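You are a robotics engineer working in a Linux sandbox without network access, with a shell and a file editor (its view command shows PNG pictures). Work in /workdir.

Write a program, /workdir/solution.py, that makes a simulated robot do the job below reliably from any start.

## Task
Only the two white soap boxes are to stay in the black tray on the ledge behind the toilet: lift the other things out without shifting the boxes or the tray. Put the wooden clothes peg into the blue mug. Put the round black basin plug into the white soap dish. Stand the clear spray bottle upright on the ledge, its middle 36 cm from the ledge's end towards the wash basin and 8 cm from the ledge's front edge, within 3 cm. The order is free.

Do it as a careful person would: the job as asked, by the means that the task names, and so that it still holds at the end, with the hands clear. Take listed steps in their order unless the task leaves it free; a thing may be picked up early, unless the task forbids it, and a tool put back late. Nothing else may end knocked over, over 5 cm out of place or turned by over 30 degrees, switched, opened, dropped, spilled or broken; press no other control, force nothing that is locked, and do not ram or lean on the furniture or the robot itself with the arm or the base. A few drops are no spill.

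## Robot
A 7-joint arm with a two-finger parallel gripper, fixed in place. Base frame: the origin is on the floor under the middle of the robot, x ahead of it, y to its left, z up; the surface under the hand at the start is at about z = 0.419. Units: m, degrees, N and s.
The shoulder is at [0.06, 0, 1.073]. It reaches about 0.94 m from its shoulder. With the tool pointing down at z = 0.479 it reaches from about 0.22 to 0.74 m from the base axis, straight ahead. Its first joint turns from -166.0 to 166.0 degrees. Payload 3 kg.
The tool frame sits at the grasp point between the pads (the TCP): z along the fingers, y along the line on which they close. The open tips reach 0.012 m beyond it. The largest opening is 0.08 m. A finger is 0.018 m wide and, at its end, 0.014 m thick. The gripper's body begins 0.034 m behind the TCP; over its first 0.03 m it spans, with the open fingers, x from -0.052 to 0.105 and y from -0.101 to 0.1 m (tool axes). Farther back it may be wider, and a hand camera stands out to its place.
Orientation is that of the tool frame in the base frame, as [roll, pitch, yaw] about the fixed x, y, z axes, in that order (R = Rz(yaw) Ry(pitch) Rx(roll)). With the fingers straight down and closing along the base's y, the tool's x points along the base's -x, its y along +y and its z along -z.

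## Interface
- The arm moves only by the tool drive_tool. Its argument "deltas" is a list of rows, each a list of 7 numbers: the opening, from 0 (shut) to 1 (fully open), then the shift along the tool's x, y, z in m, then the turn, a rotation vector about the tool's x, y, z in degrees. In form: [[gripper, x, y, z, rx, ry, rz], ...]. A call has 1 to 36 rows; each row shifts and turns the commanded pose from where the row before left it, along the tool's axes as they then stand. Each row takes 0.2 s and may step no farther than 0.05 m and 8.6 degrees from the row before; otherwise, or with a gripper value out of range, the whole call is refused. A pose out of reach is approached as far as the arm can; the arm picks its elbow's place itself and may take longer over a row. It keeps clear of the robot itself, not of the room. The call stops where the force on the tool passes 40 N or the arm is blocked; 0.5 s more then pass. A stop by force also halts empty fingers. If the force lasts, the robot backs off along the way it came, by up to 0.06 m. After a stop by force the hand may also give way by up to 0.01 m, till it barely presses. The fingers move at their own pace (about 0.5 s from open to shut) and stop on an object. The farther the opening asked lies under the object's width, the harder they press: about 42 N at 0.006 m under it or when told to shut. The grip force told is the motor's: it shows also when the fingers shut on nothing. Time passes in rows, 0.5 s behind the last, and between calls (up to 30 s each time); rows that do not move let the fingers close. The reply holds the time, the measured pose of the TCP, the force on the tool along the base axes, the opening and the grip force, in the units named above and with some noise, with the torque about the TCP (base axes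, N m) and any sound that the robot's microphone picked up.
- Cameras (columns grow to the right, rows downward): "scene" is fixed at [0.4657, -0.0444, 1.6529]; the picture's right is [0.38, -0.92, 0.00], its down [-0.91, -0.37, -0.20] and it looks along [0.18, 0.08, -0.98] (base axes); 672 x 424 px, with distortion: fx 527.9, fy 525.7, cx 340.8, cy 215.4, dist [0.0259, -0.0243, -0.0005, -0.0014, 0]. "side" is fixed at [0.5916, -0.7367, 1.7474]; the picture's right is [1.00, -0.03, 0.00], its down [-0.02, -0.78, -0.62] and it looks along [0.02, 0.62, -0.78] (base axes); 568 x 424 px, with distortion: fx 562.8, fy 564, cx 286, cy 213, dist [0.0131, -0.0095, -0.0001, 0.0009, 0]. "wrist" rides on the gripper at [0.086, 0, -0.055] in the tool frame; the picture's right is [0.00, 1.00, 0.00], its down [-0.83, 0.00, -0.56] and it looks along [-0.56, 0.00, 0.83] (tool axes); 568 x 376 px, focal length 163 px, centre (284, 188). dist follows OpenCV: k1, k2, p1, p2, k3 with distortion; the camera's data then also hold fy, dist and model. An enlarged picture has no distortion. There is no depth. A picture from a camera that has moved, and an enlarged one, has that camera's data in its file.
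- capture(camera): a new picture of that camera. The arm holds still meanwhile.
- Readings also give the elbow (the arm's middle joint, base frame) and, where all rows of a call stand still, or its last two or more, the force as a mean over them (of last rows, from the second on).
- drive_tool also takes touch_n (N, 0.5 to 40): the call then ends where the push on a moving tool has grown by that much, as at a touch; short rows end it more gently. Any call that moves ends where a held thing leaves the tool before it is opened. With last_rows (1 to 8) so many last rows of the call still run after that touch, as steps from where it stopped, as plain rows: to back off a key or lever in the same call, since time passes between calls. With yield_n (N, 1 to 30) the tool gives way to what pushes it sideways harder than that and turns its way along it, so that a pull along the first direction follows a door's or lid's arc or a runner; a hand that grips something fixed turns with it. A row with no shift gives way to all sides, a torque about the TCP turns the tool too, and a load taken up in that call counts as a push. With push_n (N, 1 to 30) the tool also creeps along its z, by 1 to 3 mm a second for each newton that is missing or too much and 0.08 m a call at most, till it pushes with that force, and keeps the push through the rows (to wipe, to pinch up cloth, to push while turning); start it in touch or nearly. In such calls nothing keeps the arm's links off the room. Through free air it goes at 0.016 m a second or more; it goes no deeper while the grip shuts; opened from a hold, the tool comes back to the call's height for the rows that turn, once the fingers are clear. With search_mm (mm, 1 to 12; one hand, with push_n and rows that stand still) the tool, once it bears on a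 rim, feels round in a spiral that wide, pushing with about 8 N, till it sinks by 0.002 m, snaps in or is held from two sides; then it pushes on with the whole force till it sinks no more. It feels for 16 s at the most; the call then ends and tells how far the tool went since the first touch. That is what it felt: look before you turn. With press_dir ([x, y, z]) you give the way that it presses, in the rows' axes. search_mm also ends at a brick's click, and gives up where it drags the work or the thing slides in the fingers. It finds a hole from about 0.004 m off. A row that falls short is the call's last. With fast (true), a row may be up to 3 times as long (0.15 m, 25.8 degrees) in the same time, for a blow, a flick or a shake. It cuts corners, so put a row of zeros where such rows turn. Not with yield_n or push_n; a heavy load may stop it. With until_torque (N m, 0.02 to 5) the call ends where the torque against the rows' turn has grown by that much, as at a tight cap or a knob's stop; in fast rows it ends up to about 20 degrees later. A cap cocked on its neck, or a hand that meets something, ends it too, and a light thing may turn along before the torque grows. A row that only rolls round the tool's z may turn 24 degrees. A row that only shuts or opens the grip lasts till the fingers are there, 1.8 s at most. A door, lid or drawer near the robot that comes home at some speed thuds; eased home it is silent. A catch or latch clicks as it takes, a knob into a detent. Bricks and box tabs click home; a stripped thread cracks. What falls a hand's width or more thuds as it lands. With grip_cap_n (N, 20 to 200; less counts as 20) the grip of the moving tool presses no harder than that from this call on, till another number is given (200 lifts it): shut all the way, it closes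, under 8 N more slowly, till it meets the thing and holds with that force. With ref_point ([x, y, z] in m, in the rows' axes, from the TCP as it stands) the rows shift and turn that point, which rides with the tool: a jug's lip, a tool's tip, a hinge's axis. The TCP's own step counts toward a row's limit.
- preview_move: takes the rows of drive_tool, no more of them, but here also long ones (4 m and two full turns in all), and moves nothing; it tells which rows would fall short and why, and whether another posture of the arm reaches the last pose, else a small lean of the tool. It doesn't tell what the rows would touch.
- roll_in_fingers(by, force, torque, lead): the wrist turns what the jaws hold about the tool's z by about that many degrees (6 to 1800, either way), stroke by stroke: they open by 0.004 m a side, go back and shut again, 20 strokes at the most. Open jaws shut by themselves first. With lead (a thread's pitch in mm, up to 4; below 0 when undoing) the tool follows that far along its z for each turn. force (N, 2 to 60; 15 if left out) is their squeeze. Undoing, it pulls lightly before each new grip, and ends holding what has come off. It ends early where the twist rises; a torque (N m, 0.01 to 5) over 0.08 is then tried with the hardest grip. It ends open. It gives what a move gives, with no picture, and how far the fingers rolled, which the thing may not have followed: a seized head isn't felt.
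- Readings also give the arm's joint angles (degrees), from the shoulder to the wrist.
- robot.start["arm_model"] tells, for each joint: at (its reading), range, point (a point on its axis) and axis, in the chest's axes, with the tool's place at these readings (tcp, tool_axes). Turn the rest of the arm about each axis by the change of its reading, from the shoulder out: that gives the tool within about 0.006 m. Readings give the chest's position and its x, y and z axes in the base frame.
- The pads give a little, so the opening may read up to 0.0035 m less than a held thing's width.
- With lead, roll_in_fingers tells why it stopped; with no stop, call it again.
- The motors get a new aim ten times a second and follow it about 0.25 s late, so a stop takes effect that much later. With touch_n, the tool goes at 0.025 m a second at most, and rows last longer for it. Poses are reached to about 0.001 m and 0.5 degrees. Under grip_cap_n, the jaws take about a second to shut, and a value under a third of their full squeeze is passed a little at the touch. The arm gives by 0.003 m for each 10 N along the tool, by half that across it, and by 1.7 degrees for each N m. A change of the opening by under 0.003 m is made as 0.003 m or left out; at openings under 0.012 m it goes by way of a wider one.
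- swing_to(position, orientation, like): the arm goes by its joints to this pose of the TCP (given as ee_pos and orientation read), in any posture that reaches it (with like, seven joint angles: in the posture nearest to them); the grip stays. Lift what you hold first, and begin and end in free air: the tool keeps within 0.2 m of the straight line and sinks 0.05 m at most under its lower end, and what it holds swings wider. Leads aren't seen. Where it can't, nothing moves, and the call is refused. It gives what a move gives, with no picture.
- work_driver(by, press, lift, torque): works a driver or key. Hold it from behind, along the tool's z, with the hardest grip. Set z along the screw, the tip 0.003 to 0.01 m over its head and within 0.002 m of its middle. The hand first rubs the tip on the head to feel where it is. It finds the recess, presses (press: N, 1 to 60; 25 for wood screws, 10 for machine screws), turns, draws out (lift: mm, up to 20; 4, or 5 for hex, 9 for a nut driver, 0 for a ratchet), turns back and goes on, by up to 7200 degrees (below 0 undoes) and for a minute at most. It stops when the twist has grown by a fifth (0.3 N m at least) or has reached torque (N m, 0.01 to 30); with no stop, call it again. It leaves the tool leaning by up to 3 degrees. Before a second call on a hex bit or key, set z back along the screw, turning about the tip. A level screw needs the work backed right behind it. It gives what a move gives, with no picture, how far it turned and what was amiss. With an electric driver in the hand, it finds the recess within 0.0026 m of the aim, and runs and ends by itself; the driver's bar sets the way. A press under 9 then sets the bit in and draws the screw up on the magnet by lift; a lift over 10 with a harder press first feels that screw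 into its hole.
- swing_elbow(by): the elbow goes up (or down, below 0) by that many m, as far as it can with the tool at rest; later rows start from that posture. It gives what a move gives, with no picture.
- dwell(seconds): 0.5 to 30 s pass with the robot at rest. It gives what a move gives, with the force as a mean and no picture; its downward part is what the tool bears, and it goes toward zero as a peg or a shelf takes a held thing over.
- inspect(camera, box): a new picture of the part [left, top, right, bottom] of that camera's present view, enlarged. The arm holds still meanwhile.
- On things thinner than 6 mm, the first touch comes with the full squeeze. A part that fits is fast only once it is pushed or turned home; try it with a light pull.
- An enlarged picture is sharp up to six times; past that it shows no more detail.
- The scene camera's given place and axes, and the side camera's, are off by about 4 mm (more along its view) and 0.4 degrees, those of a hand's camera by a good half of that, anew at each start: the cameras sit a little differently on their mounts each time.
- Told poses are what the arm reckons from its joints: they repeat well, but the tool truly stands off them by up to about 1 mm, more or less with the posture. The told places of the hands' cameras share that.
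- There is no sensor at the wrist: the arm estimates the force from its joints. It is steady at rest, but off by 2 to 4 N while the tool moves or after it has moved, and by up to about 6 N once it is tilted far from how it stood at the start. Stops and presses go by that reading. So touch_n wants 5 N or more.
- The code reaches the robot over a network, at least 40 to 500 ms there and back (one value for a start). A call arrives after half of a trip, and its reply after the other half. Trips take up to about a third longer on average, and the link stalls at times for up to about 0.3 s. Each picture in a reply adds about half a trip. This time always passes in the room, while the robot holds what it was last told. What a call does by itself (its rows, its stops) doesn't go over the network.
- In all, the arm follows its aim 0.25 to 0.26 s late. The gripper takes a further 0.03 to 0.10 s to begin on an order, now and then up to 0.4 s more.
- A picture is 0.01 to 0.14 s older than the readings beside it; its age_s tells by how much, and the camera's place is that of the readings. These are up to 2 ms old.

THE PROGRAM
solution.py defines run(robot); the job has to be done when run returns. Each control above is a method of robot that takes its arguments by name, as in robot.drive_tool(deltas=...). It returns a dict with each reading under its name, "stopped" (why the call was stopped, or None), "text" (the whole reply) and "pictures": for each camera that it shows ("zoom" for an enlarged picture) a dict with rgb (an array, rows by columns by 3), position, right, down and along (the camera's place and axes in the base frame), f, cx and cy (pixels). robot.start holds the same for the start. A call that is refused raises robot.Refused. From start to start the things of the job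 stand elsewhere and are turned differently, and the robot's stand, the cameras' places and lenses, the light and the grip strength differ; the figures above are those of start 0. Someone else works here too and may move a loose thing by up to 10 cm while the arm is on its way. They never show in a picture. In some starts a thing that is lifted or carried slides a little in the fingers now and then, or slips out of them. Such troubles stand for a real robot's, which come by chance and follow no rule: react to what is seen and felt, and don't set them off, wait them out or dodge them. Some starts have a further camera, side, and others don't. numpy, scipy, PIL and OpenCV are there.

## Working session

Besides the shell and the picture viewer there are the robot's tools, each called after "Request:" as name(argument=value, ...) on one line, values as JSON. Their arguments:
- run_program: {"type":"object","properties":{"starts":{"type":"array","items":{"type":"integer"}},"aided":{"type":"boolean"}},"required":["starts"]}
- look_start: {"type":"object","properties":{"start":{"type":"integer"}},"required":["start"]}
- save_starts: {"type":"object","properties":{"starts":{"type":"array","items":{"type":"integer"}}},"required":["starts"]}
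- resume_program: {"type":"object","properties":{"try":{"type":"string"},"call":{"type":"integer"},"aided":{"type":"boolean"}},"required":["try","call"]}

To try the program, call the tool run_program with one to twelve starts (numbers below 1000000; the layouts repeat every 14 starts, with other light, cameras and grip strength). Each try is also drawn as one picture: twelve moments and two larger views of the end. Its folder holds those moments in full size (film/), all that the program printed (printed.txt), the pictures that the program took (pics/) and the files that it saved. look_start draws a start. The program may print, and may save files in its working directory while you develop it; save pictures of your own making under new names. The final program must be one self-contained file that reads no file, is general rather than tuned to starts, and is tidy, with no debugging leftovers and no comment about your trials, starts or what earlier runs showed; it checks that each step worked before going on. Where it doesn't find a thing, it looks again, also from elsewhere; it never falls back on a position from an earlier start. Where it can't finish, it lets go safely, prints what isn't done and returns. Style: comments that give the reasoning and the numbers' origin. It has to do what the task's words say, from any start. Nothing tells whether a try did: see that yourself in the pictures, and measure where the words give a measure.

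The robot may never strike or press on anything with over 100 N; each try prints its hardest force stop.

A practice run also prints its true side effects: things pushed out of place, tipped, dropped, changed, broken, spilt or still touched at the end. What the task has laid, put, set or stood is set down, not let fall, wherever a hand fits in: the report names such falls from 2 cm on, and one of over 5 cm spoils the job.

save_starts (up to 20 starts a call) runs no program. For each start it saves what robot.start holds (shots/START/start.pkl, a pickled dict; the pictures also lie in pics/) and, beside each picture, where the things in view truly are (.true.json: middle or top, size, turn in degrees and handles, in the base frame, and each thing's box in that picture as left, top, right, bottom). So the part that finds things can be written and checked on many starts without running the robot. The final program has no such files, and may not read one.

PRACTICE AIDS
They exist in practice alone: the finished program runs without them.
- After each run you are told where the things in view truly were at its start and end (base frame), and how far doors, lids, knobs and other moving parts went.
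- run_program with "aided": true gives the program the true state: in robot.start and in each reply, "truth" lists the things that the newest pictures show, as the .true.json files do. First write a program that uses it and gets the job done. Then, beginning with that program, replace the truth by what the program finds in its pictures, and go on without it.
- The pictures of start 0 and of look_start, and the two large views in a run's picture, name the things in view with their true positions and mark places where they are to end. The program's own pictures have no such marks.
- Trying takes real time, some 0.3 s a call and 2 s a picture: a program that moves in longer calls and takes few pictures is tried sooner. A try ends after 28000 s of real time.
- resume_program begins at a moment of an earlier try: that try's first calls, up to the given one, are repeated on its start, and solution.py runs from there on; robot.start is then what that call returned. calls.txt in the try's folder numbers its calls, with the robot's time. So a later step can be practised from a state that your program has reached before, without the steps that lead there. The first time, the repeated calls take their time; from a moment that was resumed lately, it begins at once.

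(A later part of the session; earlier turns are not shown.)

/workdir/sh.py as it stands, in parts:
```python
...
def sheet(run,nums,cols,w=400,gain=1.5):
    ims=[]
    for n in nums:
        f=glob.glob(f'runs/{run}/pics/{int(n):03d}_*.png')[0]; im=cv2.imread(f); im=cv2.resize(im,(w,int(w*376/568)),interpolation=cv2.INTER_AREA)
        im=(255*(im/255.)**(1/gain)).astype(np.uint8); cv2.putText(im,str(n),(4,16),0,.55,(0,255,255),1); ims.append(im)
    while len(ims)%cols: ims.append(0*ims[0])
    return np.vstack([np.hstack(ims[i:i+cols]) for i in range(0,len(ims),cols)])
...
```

```bash
cd /workdir && md5sum solution.py bak/final_v3.py && wc -l solution.py && ls runs | tail -20 && cat sh.py && for s in 126 133 139; do echo "== $s"; cat runs/024_start$s/printed.txt; ls runs/024_start$s/pics | grep png | tr '\n' ' '; echo; done
```

```text
79c02e6d7b0205e9421a1887f7224ff4  solution.py
79c02e6d7b0205e9421a1887f7224ff4  bak/final_v3.py
1384 solution.py
023_start116
023_start117
023_start118
023_start119
023_start120
023_start121
023_start124
023_start125
024_start126
024_start127
024_start128
024_start129
024_start131
024_start132
024_start133
024_start134
024_start135
024_start137
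024_start138
024_start139
import sys,cv2,numpy as np,glob
def sheet(run,nums,cols,w=400,gain=1.5):
    ims=[]
    for n in nums:
        f=glob.glob(f'runs/{run}/pics/{int(n):03d}_*.png')[0]; im=cv2.imread(f); im=cv2.resize(im,(w,int(w*376/568)),interpolation=cv2.INTER_AREA)
        im=(255*(im/255.)**(1/gain)).astype(np.uint8); cv2.putText(im,str(n),(4,16),0,.55,(0,255,255),1); ims.append(im)
    while len(ims)%cols: ims.append(0*ims[0])
    return np.vstack([np.hstack(ims[i:i+cols]) for i in range(0,len(ims),cols)])
if __name__=='__main__':
    cv2.imwrite(sys.argv[1],sheet(sys.argv[2],sys.argv[4:],int(sys.argv[3])))
== 126
Setback: the peg isn't where it was.
Done: only the soap boxes are left in the tray.
000_scene.png 000_side.png 000_wrist.png 005_zoom.png 009_wrist.png 010_zoom.png 013_wrist.png 015_zoom.png 021_zoom.png 024_zoom.png 026_zoom.png 035_wrist.png 036_zoom.png 039_wrist.png 040_zoom.png 045_zoom.png 047_zoom.png 050_zoom.png 052_zoom.png 054_zoom.png 056_zoom.png 059_zoom.png 061_zoom.png 066_zoom.png 071_zoom.png 076_zoom.png 080_zoom.png 085_zoom.png 090_zoom.png 094_zoom.png 099_zoom.png 104_zoom.png 108_zoom.png 113_zoom.png 118_zoom.png 122_zoom.png 127_zoom.png 128_zoom.png 139_wrist.png 140_zoom.png 143_wrist.png 144_zoom.png 150_zoom.png 152_zoom.png 155_zoom.png 157_zoom.png 159_zoom.png 161_zoom.png 163_zoom.png 196_zoom.png 206_wrist.png 207_zoom.png 213_wrist.png 214_zoom.png 220_zoom.png 222_zoom.png 224_zoom.png 226_zoom.png 229_zoom.png 231_zoom.png 233_zoom.png 235_zoom.png 237_zoom.png 239_zoom.png 241_zoom.png 243_zoom.png 246_zoom.png 248_zoom.png 250_zoom.png 252_zoom.png 254_zoom.png 256_zoom.png 258_zoom.png 260_zoom.png 262_zoom.png 265_zoom.png 267_zoom.png 269_zoom.png 271_zoom.png 273_zoom.png 275_zoom.png 277_zoom.png 279_zoom.png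 281_zoom.png 283_zoom.png 286_zoom.png 288_zoom.png 290_zoom.png 292_zoom.png 301_wrist.png 302_zoom.png 305_wrist.png 306_zoom.png 
== 133
Setback: the peg isn't where it was.
Done: only the soap boxes are left in the tray.
000_scene.png 000_side.png 000_wrist.png 005_zoom.png 009_wrist.png 010_zoom.png 013_wrist.png 014_zoom.png 020_zoom.png 023_zoom.png 025_zoom.png 034_wrist.png 035_zoom.png 038_wrist.png 039_zoom.png 045_zoom.png 048_zoom.png 050_zoom.png 052_zoom.png 054_zoom.png 057_zoom.png 059_zoom.png 061_zoom.png 063_zoom.png 068_zoom.png 073_zoom.png 077_zoom.png 082_zoom.png 086_zoom.png 091_zoom.png 096_zoom.png 100_zoom.png 105_zoom.png 109_zoom.png 114_zoom.png 119_zoom.png 123_zoom.png 128_zoom.png 129_zoom.png 142_wrist.png 143_zoom.png 147_wrist.png 148_zoom.png 154_zoom.png 156_zoom.png 159_zoom.png 161_zoom.png 163_zoom.png 165_zoom.png 167_zoom.png 202_zoom.png 212_wrist.png 214_zoom.png 220_wrist.png 221_zoom.png 227_zoom.png 229_zoom.png 231_zoom.png 233_zoom.png 235_zoom.png 238_zoom.png 240_zoom.png 242_zoom.png 244_zoom.png 246_zoom.png 248_zoom.png 250_zoom.png 252_zoom.png 254_zoom.png 256_zoom.png 259_zoom.png 261_zoom.png 263_zoom.png 265_zoom.png 267_zoom.png 269_zoom.png 271_zoom.png 273_zoom.png 275_zoom.png 277_zoom.png 279_zoom.png 282_zoom.png 284_zoom.png 286_zoom.png 288_zoom.png 290_zoom.png 292_zoom.png 294_zoom.png 296_zoom.png 298_zoom.png 308_wrist.png 309_zoom.png 312_wrist.png 313_zoom.png 
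== 139
Setback: the peg isn't where it was.
Setback: the peg isn't where it was.
Done: only the soap boxes are left in the tray.
000_scene.png 000_side.png 000_wrist.png 004_zoom.png 008_wrist.png 009_zoom.png 012_wrist.png 013_zoom.png 027_zoom.png 029_zoom.png 037_wrist.png 038_zoom.png 042_wrist.png 043_zoom.png 048_zoom.png 050_zoom.png 053_zoom.png 055_zoom.png 058_zoom.png 060_zoom.png 062_zoom.png 072_wrist.png 073_zoom.png 077_wrist.png 078_zoom.png 089_zoom.png 092_zoom.png 094_zoom.png 096_zoom.png 098_zoom.png 100_zoom.png 103_zoom.png 116_wrist.png 117_zoom.png 121_wrist.png 122_zoom.png 133_zoom.png 135_zoom.png 137_zoom.png 139_zoom.png 141_zoom.png 144_zoom.png 146_zoom.png 148_zoom.png 152_zoom.png 157_zoom.png 161_zoom.png 165_zoom.png 170_zoom.png 174_zoom.png 178_zoom.png 182_zoom.png 187_zoom.png 191_zoom.png 195_zoom.png 200_zoom.png 204_zoom.png 208_zoom.png 209_zoom.png 219_wrist.png 220_zoom.png 224_wrist.png 225_zoom.png 230_zoom.png 232_zoom.png 235_zoom.png 237_zoom.png 239_zoom.png 241_zoom.png 243_zoom.png 274_zoom.png 285_wrist.png 286_zoom.png 289_wrist.png 290_zoom.png 300_zoom.png 302_zoom.png 304_zoom.png 306_zoom.png 309_zoom.png 311_zoom.png 313_zoom.png 315_zoom.png 317_zoom.png 319_zoom.png 321_zoom.png 323_zoom.png 325_zoom.png 327_zoom.png 329_zoom.png 331_zoom.png 333_zoom.png 335_zoom.png 338_zoom.png 340_zoom.png 342_zoom.png 344_zoom.png 346_zoom.png 348_zoom.png 350_zoom.png 352_zoom.png 354_zoom.png 356_zoom.png 358_zoom.png 360_zoom.png 362_zoom.png 364_zoom.png 366_zoom.png 369_zoom.png 371_zoom.png 382_wrist.png 383_zoom.png 387_wrist.png 388_zoom.png 
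```

```bash
cd /workdir && cat t23.py; cat solution.py | head -420
```

```text
from sh import *
import os
rows=[]
for run in ('023_start114','023_start119'):
    w=sorted(int(os.path.basename(f)[:3]) for f in glob.glob(f'runs/{run}/pics/*_wrist.png'))[1:]
    z=sorted(int(os.path.basename(f)[:3]) for f in glob.glob(f'runs/{run}/pics/*_zoom.png'))
    nxt=lambda n:min(x for x in z if x>n)
    tr=[n for n in z if nxt(w[1])<n<w[2]]
    rows.append(sheet(run,[nxt(w[1]),tr[max(0,len(tr)-2)],tr[-1],nxt(w[3])],4,360))
rows.append(sheet('023_start124',[14,19,21,33,47,49,52,69],4,360))
cv2.imwrite('o.png',np.vstack(rows))
"""Clear the black tray on the toilet's ledge of all but the soap boxes.

The peg goes into the mug, the plug into the soap dish and the spray bottle to a measured spot.
Everything is reckoned in the ledge's frame, which is found in the pictures: the origin is on the
ledge's top, at the front corner towards the wash basin, u points to the wall, v to the basin
and z up. Lengths are in m and angles in degrees.

The things stand a finger's width from each other and from the wall, and the hand is 0.2 m wide.
So each grasp and each release is chosen by its clearance in a model of what has been seen.
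"""
from collections import Counter, namedtuple
from itertools import chain, product

import cv2
import numpy as np
from scipy.spatial.transform import Rotation

# ------------------------------------------------------------------------------------------------
# Shapes. Sizes are those of the things and the room, measured in enlarged pictures.
# ------------------------------------------------------------------------------------------------

LEDGE_HEIGHT, LEDGE_DEPTH, LEDGE_LENGTH = 0.589, 0.164, 0.8
BOTTLE_GOAL = np.array([0.08, -0.36])  # the task's 8 cm from the front edge, 36 cm from the end
TRAY_FLOOR, DISH_FLOOR, MUG_FLOOR = 0.004, 0.009, 0.005  # above the ledge
MUG_HEIGHT, BOX_HEIGHT = 0.095, 0.034
UP = np.array([0.0, 0.0, 1.0])

Pose = namedtuple("Pose", "p R")
ORIGIN = Pose(np.zeros(3), np.eye(3))
Thing = namedtuple("Thing", "kind u v z yaw")  # u, v, z: the middle of its foot

# An upright prism on a rectangle of half-sides a and b with corners rounded by r; it is hollow
# where its wall has a thickness.
Prism = namedtuple("Prism", "u v a b r z0 z1 wall yaw", defaults=(0.0, 0.0))


def cylinder(r, z0, z1, wall=0.0):
    return Prism(0, 0, r, r, r, z0, z1, wall)


def block(u0, u1, v0, v1, z0, z1):
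    return Prism((u0 + u1) / 2, (v0 + v1) / 2, (u1 - u0) / 2, (v1 - v0) / 2, 0, z0, z1)


# Each thing's own x runs along its length: to the peg's handles, the bottle's nozzle and the
# mug's handle.
SHAPES = {
    "tray": [Prism(0, 0, 0.1025, 0.1275, 0.025, 0, z, wall)  # its rim slopes
             for z, wall in ((0.016, 0.004), (0.011, 0.008), (0.007, 0.012))],
    "box": [Prism(0, 0, 0.046, 0.031, 0.004, 0, 0.031), Prism(0, 0, 0.043, 0.028, 0.003, 0, 0.034)],
    "peg": [Prism(0, 0, 0.036, 0.007, 0.002, 0, 0.010)],
    "plug": [cylinder(0.033, 0, 0.006), cylinder(0.010, 0.006, 0.029)],
    "bottle": [cylinder(0.024, 0, 0.127), cylinder(0.020, 0.127, 0.138),
               cylinder(0.0145, 0.138, 0.164),
               block(-0.028, 0.037, -0.009, 0.009, 0.164, 0.205),  # head
               block(0.018, 0.036, -0.006, 0.006, 0.153, 0.180)],  # trigger
    "dish": [Prism(0, 0, 0.0625, 0.045, 0.022, 0, 0.024, wall=0.004)],
    "mug": [cylinder(0.039, 0, MUG_HEIGHT, wall=0.003),
            block(0.039, 0.077, -0.007, 0.007, 0.02, 0.088)],
    "dispenser": [Prism(0, 0, 0.057, 0.044, 0.025, 0, 0.19),
                  block(-0.02, 0.02, -0.062, 0.062, 0.035, 0.065)],  # its key, on either side
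}

ROOM = [
    block(LEDGE_DEPTH, 1, -2, 2, -1, 2),  # wall
    block(0.084, 0.16, -0.525, -0.455, 0.375, 0.445),  # flush valve
    block(0.145, 0.16, -0.57, -0.41, 0.33, 0.49),  # its rosette
    block(-0.10, 0, -0.24, -0.07, -0.4, -0.05),  # hand spray and its valve
    block(-0.56, 0, -0.66, -0.29, -1, -0.15),  # toilet
    block(-0.22, 0.16, 0.19, 0.9, 0.05, 0.16),  # the wash basin's counter
    block(-0.22, 0.16, 0.23, 0.9, 0.16, 0.28),  # wash basin
    block(-0.40, 0.16, -2, -0.95, -1, 0.50),  # cabinet and what stands on it
]
LEDGE = block(-0.004, LEDGE_DEPTH, -LEDGE_LENGTH - 0.004, 0.004, -1, 0)  # its black slab juts out by 4 mm


def turn(axis, angle):
    """Rotation matrices about the y or z axis; the angle may be an array."""
    c, s = np.cos(np.radians(angle)), np.sin(np.radians(angle))
    o = np.zeros_like(c)
    cells = [c, -s, o, s, c, o, o, o, o + 1] if axis == "z" else [c, o, s, o, o + 1, o, -s, o, c]
    return np.stack(cells, -1).reshape(*np.shape(angle), 3, 3)


def tool_axes(yaw, tilt, roll=0):
    """The fingers point at the wall, turned left by yaw and raised from the plumb line by tilt.
    With roll 0 the hand's camera is under the hand, with 180 over it."""
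    return turn("z", yaw) @ turn("y", 180 - tilt) @ turn("z", roll)


def angle_between(R0, R1):
    return np.degrees(Rotation.from_matrix(R0.T @ R1).magnitude())


def wrap(angle, period=360):
    return (angle + period / 2) % period - period / 2


def shifted(pose, by):
    return Pose(pose.p + by, pose.R)


def backed(pose, by):
    return shifted(pose, -by * pose.R[:, 2])


def pose_of(thing):
    return Pose(np.array([thing.u, thing.v, thing.z]), turn("z", thing.yaw))


def relative(frame, pose):
    return Pose(frame.R.T @ (pose.p - frame.p), frame.R.T @ pose.R)


def absolute(frame, pose):
    return Pose(frame.p + frame.R @ pose.p, frame.R @ pose.R)


def carried(frame, points):
    return frame.p + points @ frame.R.T


def between(a, b, step, step_angle):
    """Evenly spaced poses on the straight way from a to b, without a."""
    rotation = Rotation.from_matrix(a.R.T @ b.R).as_rotvec()
    n = max(1, int(np.ceil(max(np.linalg.norm(b.p - a.p) / step,
                               np.degrees(np.linalg.norm(rotation)) / step_angle))))
    shares = np.arange(1, n + 1) / n
    turns = Rotation.from_rotvec(shares[:, None] * rotation).as_matrix()
    return [Pose(a.p + s * (b.p - a.p), a.R @ R) for s, R in zip(shares, turns)]


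def along(path, step=0.015, step_angle=7):
    return [path[0]] + [pose for a, b in zip(path, path[1:]) for pose in between(a, b, step, step_angle)]


def prisms(*things):
    """The things' parts in the ledge's frame."""
    parts = []
    for thing in things:
        for part in SHAPES[thing.kind]:
            u, v, _ = carried(pose_of(thing), np.array([part.u, part.v, 0]))
            parts.append(part._replace(u=u, v=v, yaw=thing.yaw, z0=thing.z + part.z0, z1=thing.z + part.z1))
    return parts


def flat_distance(points, part):
    """Signed distance of the points from a prism, seen from above."""
    c, s = float(np.cos(np.radians(part.yaw))), float(np.sin(np.radians(part.yaw)))
    du, dv = points[..., 0] - float(part.u), points[..., 1] - float(part.v)
    a = np.abs(du * c + dv * s) - (part.a - part.r)
    b = np.abs(dv * c - du * s) - (part.b - part.r)
    flat = np.sqrt(np.maximum(a, 0) ** 2 + np.maximum(b, 0) ** 2) + np.minimum(np.maximum(a, b), 0) - part.r
    return np.abs(flat + part.wall / 2) - part.wall / 2 if part.wall else flat


def distance(points, part):
    flat = flat_distance(points, part)
    high = np.maximum(float(part.z0) - points[..., 2], points[..., 2] - float(part.z1))
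    return np.sqrt(np.maximum(flat, 0) ** 2 + np.maximum(high, 0) ** 2) + np.minimum(np.maximum(flat, high), 0)


def clouds(poses, points):
    """The points carried to each of the poses."""
    p = np.array([pose.p for pose in poses], np.float32)
    R = np.array([pose.R for pose in poses], np.float32)
    return p[:, None] + points.astype(np.float32) @ R.transpose(0, 2, 1)


def clearance(poses, points, parts):
    """For each pose of the tool, the least distance of its points from the parts."""
    cloud = clouds(poses, points)
    return np.min([distance(cloud, part).min(1) for part in parts], 0)


def footprint(part):
    """The corners (x, y) of a polygon round a prism."""
    angles = np.radians(np.linspace(0, 90, 8)[None] + np.array([0, 90, 180, 270])[:, None])
    corners = np.array([[1, 1], [-1, 1], [-1, -1], [1, -1]]) * [part.a - part.r, part.b - part.r]
    arcs = part.r * np.stack([np.cos(angles), np.sin(angles)], -1)
    return (corners[:, None] + arcs).reshape(-1, 2) + [part.u, part.v]


def outline(part, step):
    """Points about a step apart round a prism's footprint."""
    ring = footprint(part)
    ring = np.vstack([ring, ring[:1]])
    way = np.r_[0, np.cumsum(np.linalg.norm(np.diff(ring, axis=0), axis=1))]
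    at = np.linspace(0, way[-1], max(8, int(way[-1] / step)), endpoint=False)
    return np.stack([np.interp(at, way, column) for column in ring.T], 1)


def at_height(points, z):
    return np.c_[points, np.full(len(points), z)]


def mantle(parts, step):
    """Points on the sides of prisms."""
    return np.vstack([at_height(outline(part, step), z) for part in parts
                      for z in np.linspace(part.z0, part.z1, 2 + int((part.z1 - part.z0) / (1.5 * step)))])


def hand_body():
    """Points on the hand without its fingers, in the tool's axes."""
    housing = np.vstack([mantle([block(-0.02, 0.02, -0.102, 0.102, -0.108, -0.034)], 0.009),
                         [[0, y, -0.034] for y in np.linspace(-0.1, 0.1, 21)]])
    bulge = np.interp(housing[:, 2], [-0.09, -0.04, -0.034], [0.55, 0.2, 0])  # thicker in the middle
    housing[:, 0] *= 1 + bulge * np.clip(1 - np.abs(housing[:, 1]) / 0.1, 0, 1)
    cube = mantle([block(-0.012, 0.012, -0.012, 0.012, -0.012, 0.012)], 0.008)
    camera = cube @ turn("y", -34.2).T + [0.0935, 0, -0.066]
    stalk = np.linspace([0.03, 0, -0.089], [0.083, 0, -0.068], 7)
    black_block = mantle([block(-0.052, -0.03, -0.016, 0.016, -0.081, -0.045)], 0.009)
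    wrist = mantle([cylinder(0.046, -0.29, -0.109), block(-0.04, 0.04, -0.088, -0.03, -0.148, -0.11),
                    block(-0.008, 0.008, 0.05, 0.105, -0.13, -0.11)], 0.025)
    return np.vstack([housing, camera, stalk, black_block, wrist])


HAND = hand_body()


def fingers(gap):
    """Points on the fingers. The pads span z from -7 to 12 mm; behind them the fingers bend out."""
    side = [(0, 0.012), (0.007, 0.012), (0.014, 0.012), (0, 0.003), (0.014, 0.003), (0, -0.007), (0.016, -0.006),
            (0.0184, -0.010), (0.0208, -0.014), (0.0232, -0.018), (0.0256, -0.022), (0.0256, -0.028),
            (0.0256, -0.034)]
    return np.array([[x, s * (gap / 2 + y), z] for y, z in side for x in (-0.009, 0, 0.009) for s in (-1, 1)])


# ------------------------------------------------------------------------------------------------
# The arm
# ------------------------------------------------------------------------------------------------

# The step from each joint to the next with all joints at zero, read off robot.start["arm_model"].
# The joints turn about z and y by turns.
LINKS = np.array([[0, 0, 0], [0, 0, 0], [0.0825, 0, 0.316], [-0.0825, 0, 0.384], [0, 0, 0],
                  [-0.088, 0, 0], [0, 0, 0.207]])
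FULL_GAP = 0.08


class Setback(Exception):
    """A step didn't work; the job goes on with a new look at everything."""


def hops(way, degrees):
    """Postures along straight lines through those of the way, without the first."""
    return np.vstack([np.linspace(a, b, 2 + int(np.abs(b - a).max() / degrees))[1:] for a, b in zip(way, way[1:])])


class Arm:
    """Moves and kinematics, with poses in the frame that self.frame gives in the base's."""

    def __init__(self, robot):
        self.robot = robot
        self.reading = robot.start
        self.frame = ORIGIN
        self.gap = FULL_GAP  # the opening that the fingers were last told
        self.chance = np.random.default_rng(0)
        model = robot.start["arm_model"]
        self.low, self.high = np.array(model["range"]).T
        self.shoulder_in_base = np.add(robot.start["chest position"], model["point"][0])

    @property
    def shoulder(self):
        return relative(self.frame, Pose(self.shoulder_in_base, np.eye(3)))

    @property
    def pose(self):
        R = Rotation.from_euler("xyz", self.reading["orientation"], degrees=True).as_matrix()
        return relative(self.frame, Pose(np.array(self.reading["ee_pos"]), R))

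    @property
    def joints(self):
        return np.array(self.reading["joint angles"])

    def forward(self, q):
        """For rows of joint angles: the tool's places and axes, and the joints' places and axes."""
        p, R = np.tile(self.shoulder.p, (len(q), 1)), np.tile(self.shoulder.R, (len(q), 1, 1))
        places, axes = [], []
        for i, link in enumerate(LINKS):
            places.append(p)
            axes.append(R[:, :, 1 if i % 2 else 2])
            R = R @ turn("y" if i % 2 else "z", q[:, i])
            p = p + R @ link
        return p, R, np.stack(places, 1), np.stack(axes, 1)

    def postures(self, pose):
        """The joint angles that reach a pose. Given the last joint, the rest follows in closed form."""
        p, R = relative(self.shoulder, pose)
        q7 = np.arange(self.low[6], self.high[6], 2.0)
        R6 = R @ turn("z", -q7)
        wrist = p - R @ LINKS[6] - R6 @ LINKS[5]
        back = -np.einsum("nji,nj->ni", R6, wrist)  # from the wrist to the shoulder, in link 6's axes
        upper, fore = np.linalg.norm(LINKS[2]), np.linalg.norm(LINKS[3])
        crook = np.arcsin(LINKS[2, 0] / upper) - np.arcsin(LINKS[3, 0] / fore)  # q4 at full stretch
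        found = []
        with np.errstate(invalid="ignore"):
            q4 = np.degrees(crook + np.arccos(((back ** 2).sum(1) - upper ** 2 - fore ** 2) / (2 * upper * fore)))
            back4 = -turn("y", -q4) @ LINKS[2] - LINKS[3]  # the same in link 4's axes
            roll = np.degrees(np.arcsin(-back[:, 1] / back4[:, 0]))
        for q5 in (roll, 180 - roll):
            q6 = np.degrees(np.arctan2(back4[:, 0] * np.cos(np.radians(q5)), back4[:, 2])
                            - np.arctan2(back[:, 0], back[:, 2]))
            R3 = R6 @ turn("y", -q6) @ turn("z", -q5) @ turn("y", -q4)
            q123 = np.degrees([np.arctan2(R3[:, 1, 2], R3[:, 0, 2]), np.arccos(np.clip(R3[:, 2, 2], -1, 1)),
                               np.arctan2(R3[:, 2, 1], -R3[:, 2, 0])])
            found.append(np.c_[q123.T, q4, wrap(q5), wrap(q6), q7])
        q = np.vstack(found)
        q = q[np.isfinite(q).all(1)]
        return q[self.play(q) > 0]

    def play(self, q):
        """Degrees to the nearest joint limit; a stretched elbow (q4 = 27) counts as one."""
        return np.minimum(np.minimum(q - self.low, self.high - q).min(-1), q[..., 3] - 27)

    def link_clearance(self, q, parts):
        """Least distance of the elbow, forearm and wrist, taken as balls, from the parts."""
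        _, _, places, axes = self.forward(q)
        elbow, wrist, sideways = places[:, 3], places[:, 5], axes[:, 5]
        crank = wrist + 0.085 * sideways  # the forearm holds the wrist from one side
        balls = np.stack([elbow, (elbow + wrist) / 2, crank - 0.1 * axes[:, 4], crank, wrist], 1)
        radii = np.array([0.11, 0.08, 0.05, 0.06, 0.068])
        return np.min([(distance(balls, part) - radii).min(1) for part in parts], 0)

    def follow(self, q, poses, parts, lag=0.004):
        """Foresee rows from each posture in q: the controller takes the least joint motion.
        Gives the last postures and the least play on the way, with 2 mm of the links' clearance
        counted as a degree. A tool that lags behind is out of reach or near a singular posture."""
        q, worst = q.copy(), np.full(len(q), np.inf)
        for pose in poses:
            for _ in range(2):
                p, R, places, axes = self.forward(q)
                twist = pose.R @ R.transpose(0, 2, 1)
                error = np.c_[pose.p - p, (twist - twist.transpose(0, 2, 1))[:, [2, 0, 1], [1, 2, 0]] / 2]
                Jt = np.concatenate([np.cross(axes, p[:, None] - places), axes], 2)
                step = Jt @ np.linalg.solve(Jt.transpose(0, 2, 1) @ Jt + 1e-5 * np.eye(6), error[..., None])
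                q += np.degrees(step[..., 0])
            worst = np.min([worst, self.play(q), (self.link_clearance(q, parts) - 0.005) / 0.002], 0)
            worst[np.linalg.norm(error[:, :3], axis=1) > lag] = -np.inf
        return q, worst

    def drive(self, rows, **options):
        try:
            self.reading = self.robot.drive_tool(deltas=rows, **options)
        except self.robot.Refused as refusal:
            return str(refusal)
        return self.reading["stopped"]

    def move(self, goal, step=0.03, **options):
        """Go straight to a pose, a step a row. Gives the reason if the call was stopped."""
        for _ in range(6):  # a call has 36 rows at most, and one that falls short ends it
            poses = [self.pose] + between(self.pose, goal, step, 6)[:36]
            steps = [relative(a, b) for a, b in zip(poses, poses[1:])]
            stopped = self.drive([[self.gap / FULL_GAP, *s.p, *Rotation.from_matrix(s.R).as_rotvec(degrees=True)]
                                  for s in steps], **options)
            if stopped or self.is_at(goal):
                return stopped
        return "the arm falls short"

    def is_at(self, goal):
        return np.linalg.norm(self.pose.p - goal.p) < 0.002 and angle_between(self.pose.R, goal.R) < 1.2

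    def go(self, *path, **options):
        """Go along a path that should be free. One call a leg, so that no corner is cut."""
        for goal in path:
            stopped = self.move(goal, **options)
            if stopped:
                raise Setback(f"the hand was stopped on its way ({stopped})")

    def set_gap(self, gap, **options):
        self.gap = gap
        self.drive([[gap / FULL_GAP, 0, 0, 0, 0, 0, 0]] * 3, **options)
        return self.reading["width"]

    def room(self, q, parts):
        """For rows of joint angles: the clearance of the arm and the empty hand from the parts, and of
        the hand from the robot's own pedestal and column."""
        own = [Prism(*self.shoulder.p[:2], r, r, r, -1, top) for r, top in ((0.26, 0.17), (0.13, 0.6))]
        poses = [Pose(*pair) for pair in zip(*self.forward(q)[:2])]
        hand = clearance(poses, np.vstack([HAND[::5], fingers(self.gap)[::3]]), parts + own)
        return np.minimum(hand, self.link_clearance(q, parts))

    def free_way(self, goal, parts):
        """Postures from the present one to the goal, between which straight lines in joint space have
        4 cm to spare, or nearly as much as the two ends have. Where the direct line hasn't, the way
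        bends through a posture drawn by chance, with the shortest detours tried first."""
        start = self.joints
        wanted = np.clip(0.8 * self.room(np.array([start, goal]), parts).min(), 0.005, 0.04)
        bends = (start + self.chance.uniform(0.1, 0.9, (800, 1)) * (goal - start)
                 + self.chance.uniform(5, 50, (800, 1)) * self.chance.standard_normal((800, 7)))
        bends = bends[(self.play(bends) > 10) & (self.room(bends, parts) > 0.06)]
        bends = sorted(bends, key=lambda bend: np.linalg.norm(bend - start) + np.linalg.norm(bend - goal))
        for way in [[start, goal]] + [[start, bend, goal] for bend in bends]:
            if self.room(hops(way, 3), parts).min() >= wanted:
                return way
        raise Setback("there is no free way to the next posture")

    def swing(self, goal, parts):
        """Change to another posture. In hops of 50 degrees, swing_to has no cause to leave the line
        that was checked."""
        for q in hops(self.free_way(goal, parts), 50):
            p, R, _, _ = self.forward(q[None])
            p, R = absolute(self.frame, Pose(p[0], R[0]))
            try:
                self.reading = self.robot.swing_to(position=p, like=q,
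                                                   orientation=Rotation.from_matrix(R).as_euler("xyz", degrees=True))
            except self.robot.Refused as refusal:
                raise Setback(f"a swing was refused ({refusal})") from None
            if self.reading["stopped"] or np.abs(self.joints - q).max() > 25:
                raise Setback("a swing ended in another posture")


# ------------------------------------------------------------------------------------------------
# Choosing grasps, releases and the ways between them
# ------------------------------------------------------------------------------------------------

# Width at the grasp, and the openings to come with and to let go with. They are kept small where
# the fingers have to pass between the soap boxes or come out of the mug.
Jaws = namedtuple("Jaws", "width open loose")
JAWS = {"peg": Jaws(0.014, 0.023, 0.020), "plug": Jaws(0.018, 0.032, 0.028),
        "bottle": Jaws(0.048, 0.076, 0.070)}
```

```bash
cd /workdir && python3 - <<'E'
from sh import *
import cv2, numpy as np
rows=[sheet('024_start139',[13,43,62,78],4,380),sheet('024_start139',[103,122,148,220],4,380),
      sheet('024_start126',[15,40,61,144],4,380),sheet('024_start133',[14,39,63,148],4,380)]
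cv2.imwrite('o.png',np.vstack(rows))
E
cat runs/024_start139/calls.txt | cut -c1-150 | sed -n 1,140p; ls runs/024_start139
```

```text
1 6.7 s swing_to
2 8.7 s swing_to
3 8.8 s inspect
4 10.8 s swing_to
5 11.8 s swing_to
6 12.0 s capture
7 12.4 s inspect
8 14.3 s swing_to
9 16.5 s swing_to
10 16.7 s capture
11 16.9 s inspect
12 27.7 s swing_to
13 29.5 s swing_to
14 31.4 s swing_to
15 33.4 s swing_to
16 35.2 s swing_to
17 36.9 s swing_to
18 38.6 s swing_to
19 40.3 s drive_tool
20 41.2 s drive_tool
21 41.4 s inspect
22 43.0 s drive_tool
23 43.1 s inspect
24 44.1 s drive_tool
25 46.2 s swing_to
26 48.2 s swing_to
27 49.9 s swing_to
28 51.5 s drive_tool
29 51.7 s capture
30 51.9 s inspect
31 53.6 s swing_to
32 55.4 s swing_to
33 55.5 s capture
34 55.8 s inspect
35 65.6 s swing_to
36 67.3 s drive_tool
37 68.1 s drive_tool
38 68.3 s inspect
39 70.5 s drive_tool
40 70.6 s inspect
41 72.8 s drive_tool
42 72.9 s inspect
43 74.3 s drive_tool
44 74.5 s inspect
45 75.8 s drive_tool
46 76.0 s inspect
47 77.4 s drive_tool
48 77.6 s inspect
49 79.0 s drive_tool
50 79.1 s inspect
51 80.1 s drive_tool
52 82.0 s drive_tool
53 83.0 s drive_tool
54 84.3 s drive_tool
55 86.0 s swing_to
56 88.4 s swing_to
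57 90.8 s drive_tool
58 91.0 s capture
59 91.2 s inspect
60 93.6 s swing_to
61 95.6 s swing_to
62 95.8 s capture
63 96.1 s inspect
64 113.8 s swing_to
65 116.4 s swing_to
66 118.3 s swing_to
67 120.2 s swing_to
68 122.0 s swing_to
69 123.8 s swing_to
70 125.5 s drive_tool
71 126.4 s drive_tool
72 126.5 s inspect
73 128.2 s drive_tool
74 128.4 s inspect
75 130.1 s drive_tool
76 130.2 s inspect
77 131.6 s drive_tool
78 131.8 s inspect
79 133.3 s drive_tool
80 133.5 s inspect
81 134.9 s drive_tool
82 135.1 s inspect
83 136.5 s drive_tool
84 136.7 s inspect
85 137.7 s drive_tool
86 138.7 s drive_tool
87 139.5 s drive_tool
88 140.4 s drive_tool
89 141.3 s drive_tool
90 142.1 s drive_tool
91 144.1 s swing_to
92 146.1 s swing_to
93 147.9 s swing_to
94 149.8 s swing_to
95 151.4 s drive_tool
96 151.6 s capture
97 151.8 s inspect
98 154.3 s swing_to
99 155.8 s swing_to
100 155.9 s capture
101 156.2 s inspect
102 176.6 s swing_to
103 178.6 s swing_to
104 180.5 s swing_to
105 182.4 s swing_to
106 184.4 s swing_to
107 186.4 s swing_to
108 188.1 s drive_tool
109 188.9 s drive_tool
110 189.1 s inspect
111 190.8 s drive_tool
112 191.0 s inspect
113 192.6 s drive_tool
114 192.8 s inspect
115 194.1 s drive_tool
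116 194.3 s inspect
117 195.7 s drive_tool
118 195.8 s inspect
119 197.2 s drive_tool
120 197.4 s inspect
121 198.7 s drive_tool
122 198.9 s inspect
123 200.5 s drive_tool
124 200.7 s inspect
125 201.9 s drive_tool
126 203.0 s drive_tool
127 204.1 s drive_tool
128 204.3 s inspect
129 205.5 s drive_tool
130 206.6 s drive_tool
131 207.6 s drive_tool
132 207.8 s inspect
133 209.5 s drive_tool
134 210.5 s drive_tool
135 211.7 s drive_tool
136 211.8 s inspect
137 213.1 s drive_tool
138 214.2 s drive_tool
139 215.2 s drive_tool
140 215.4 s inspect
calls.txt
film
film.png
pics
printed.txt
solution.py
```

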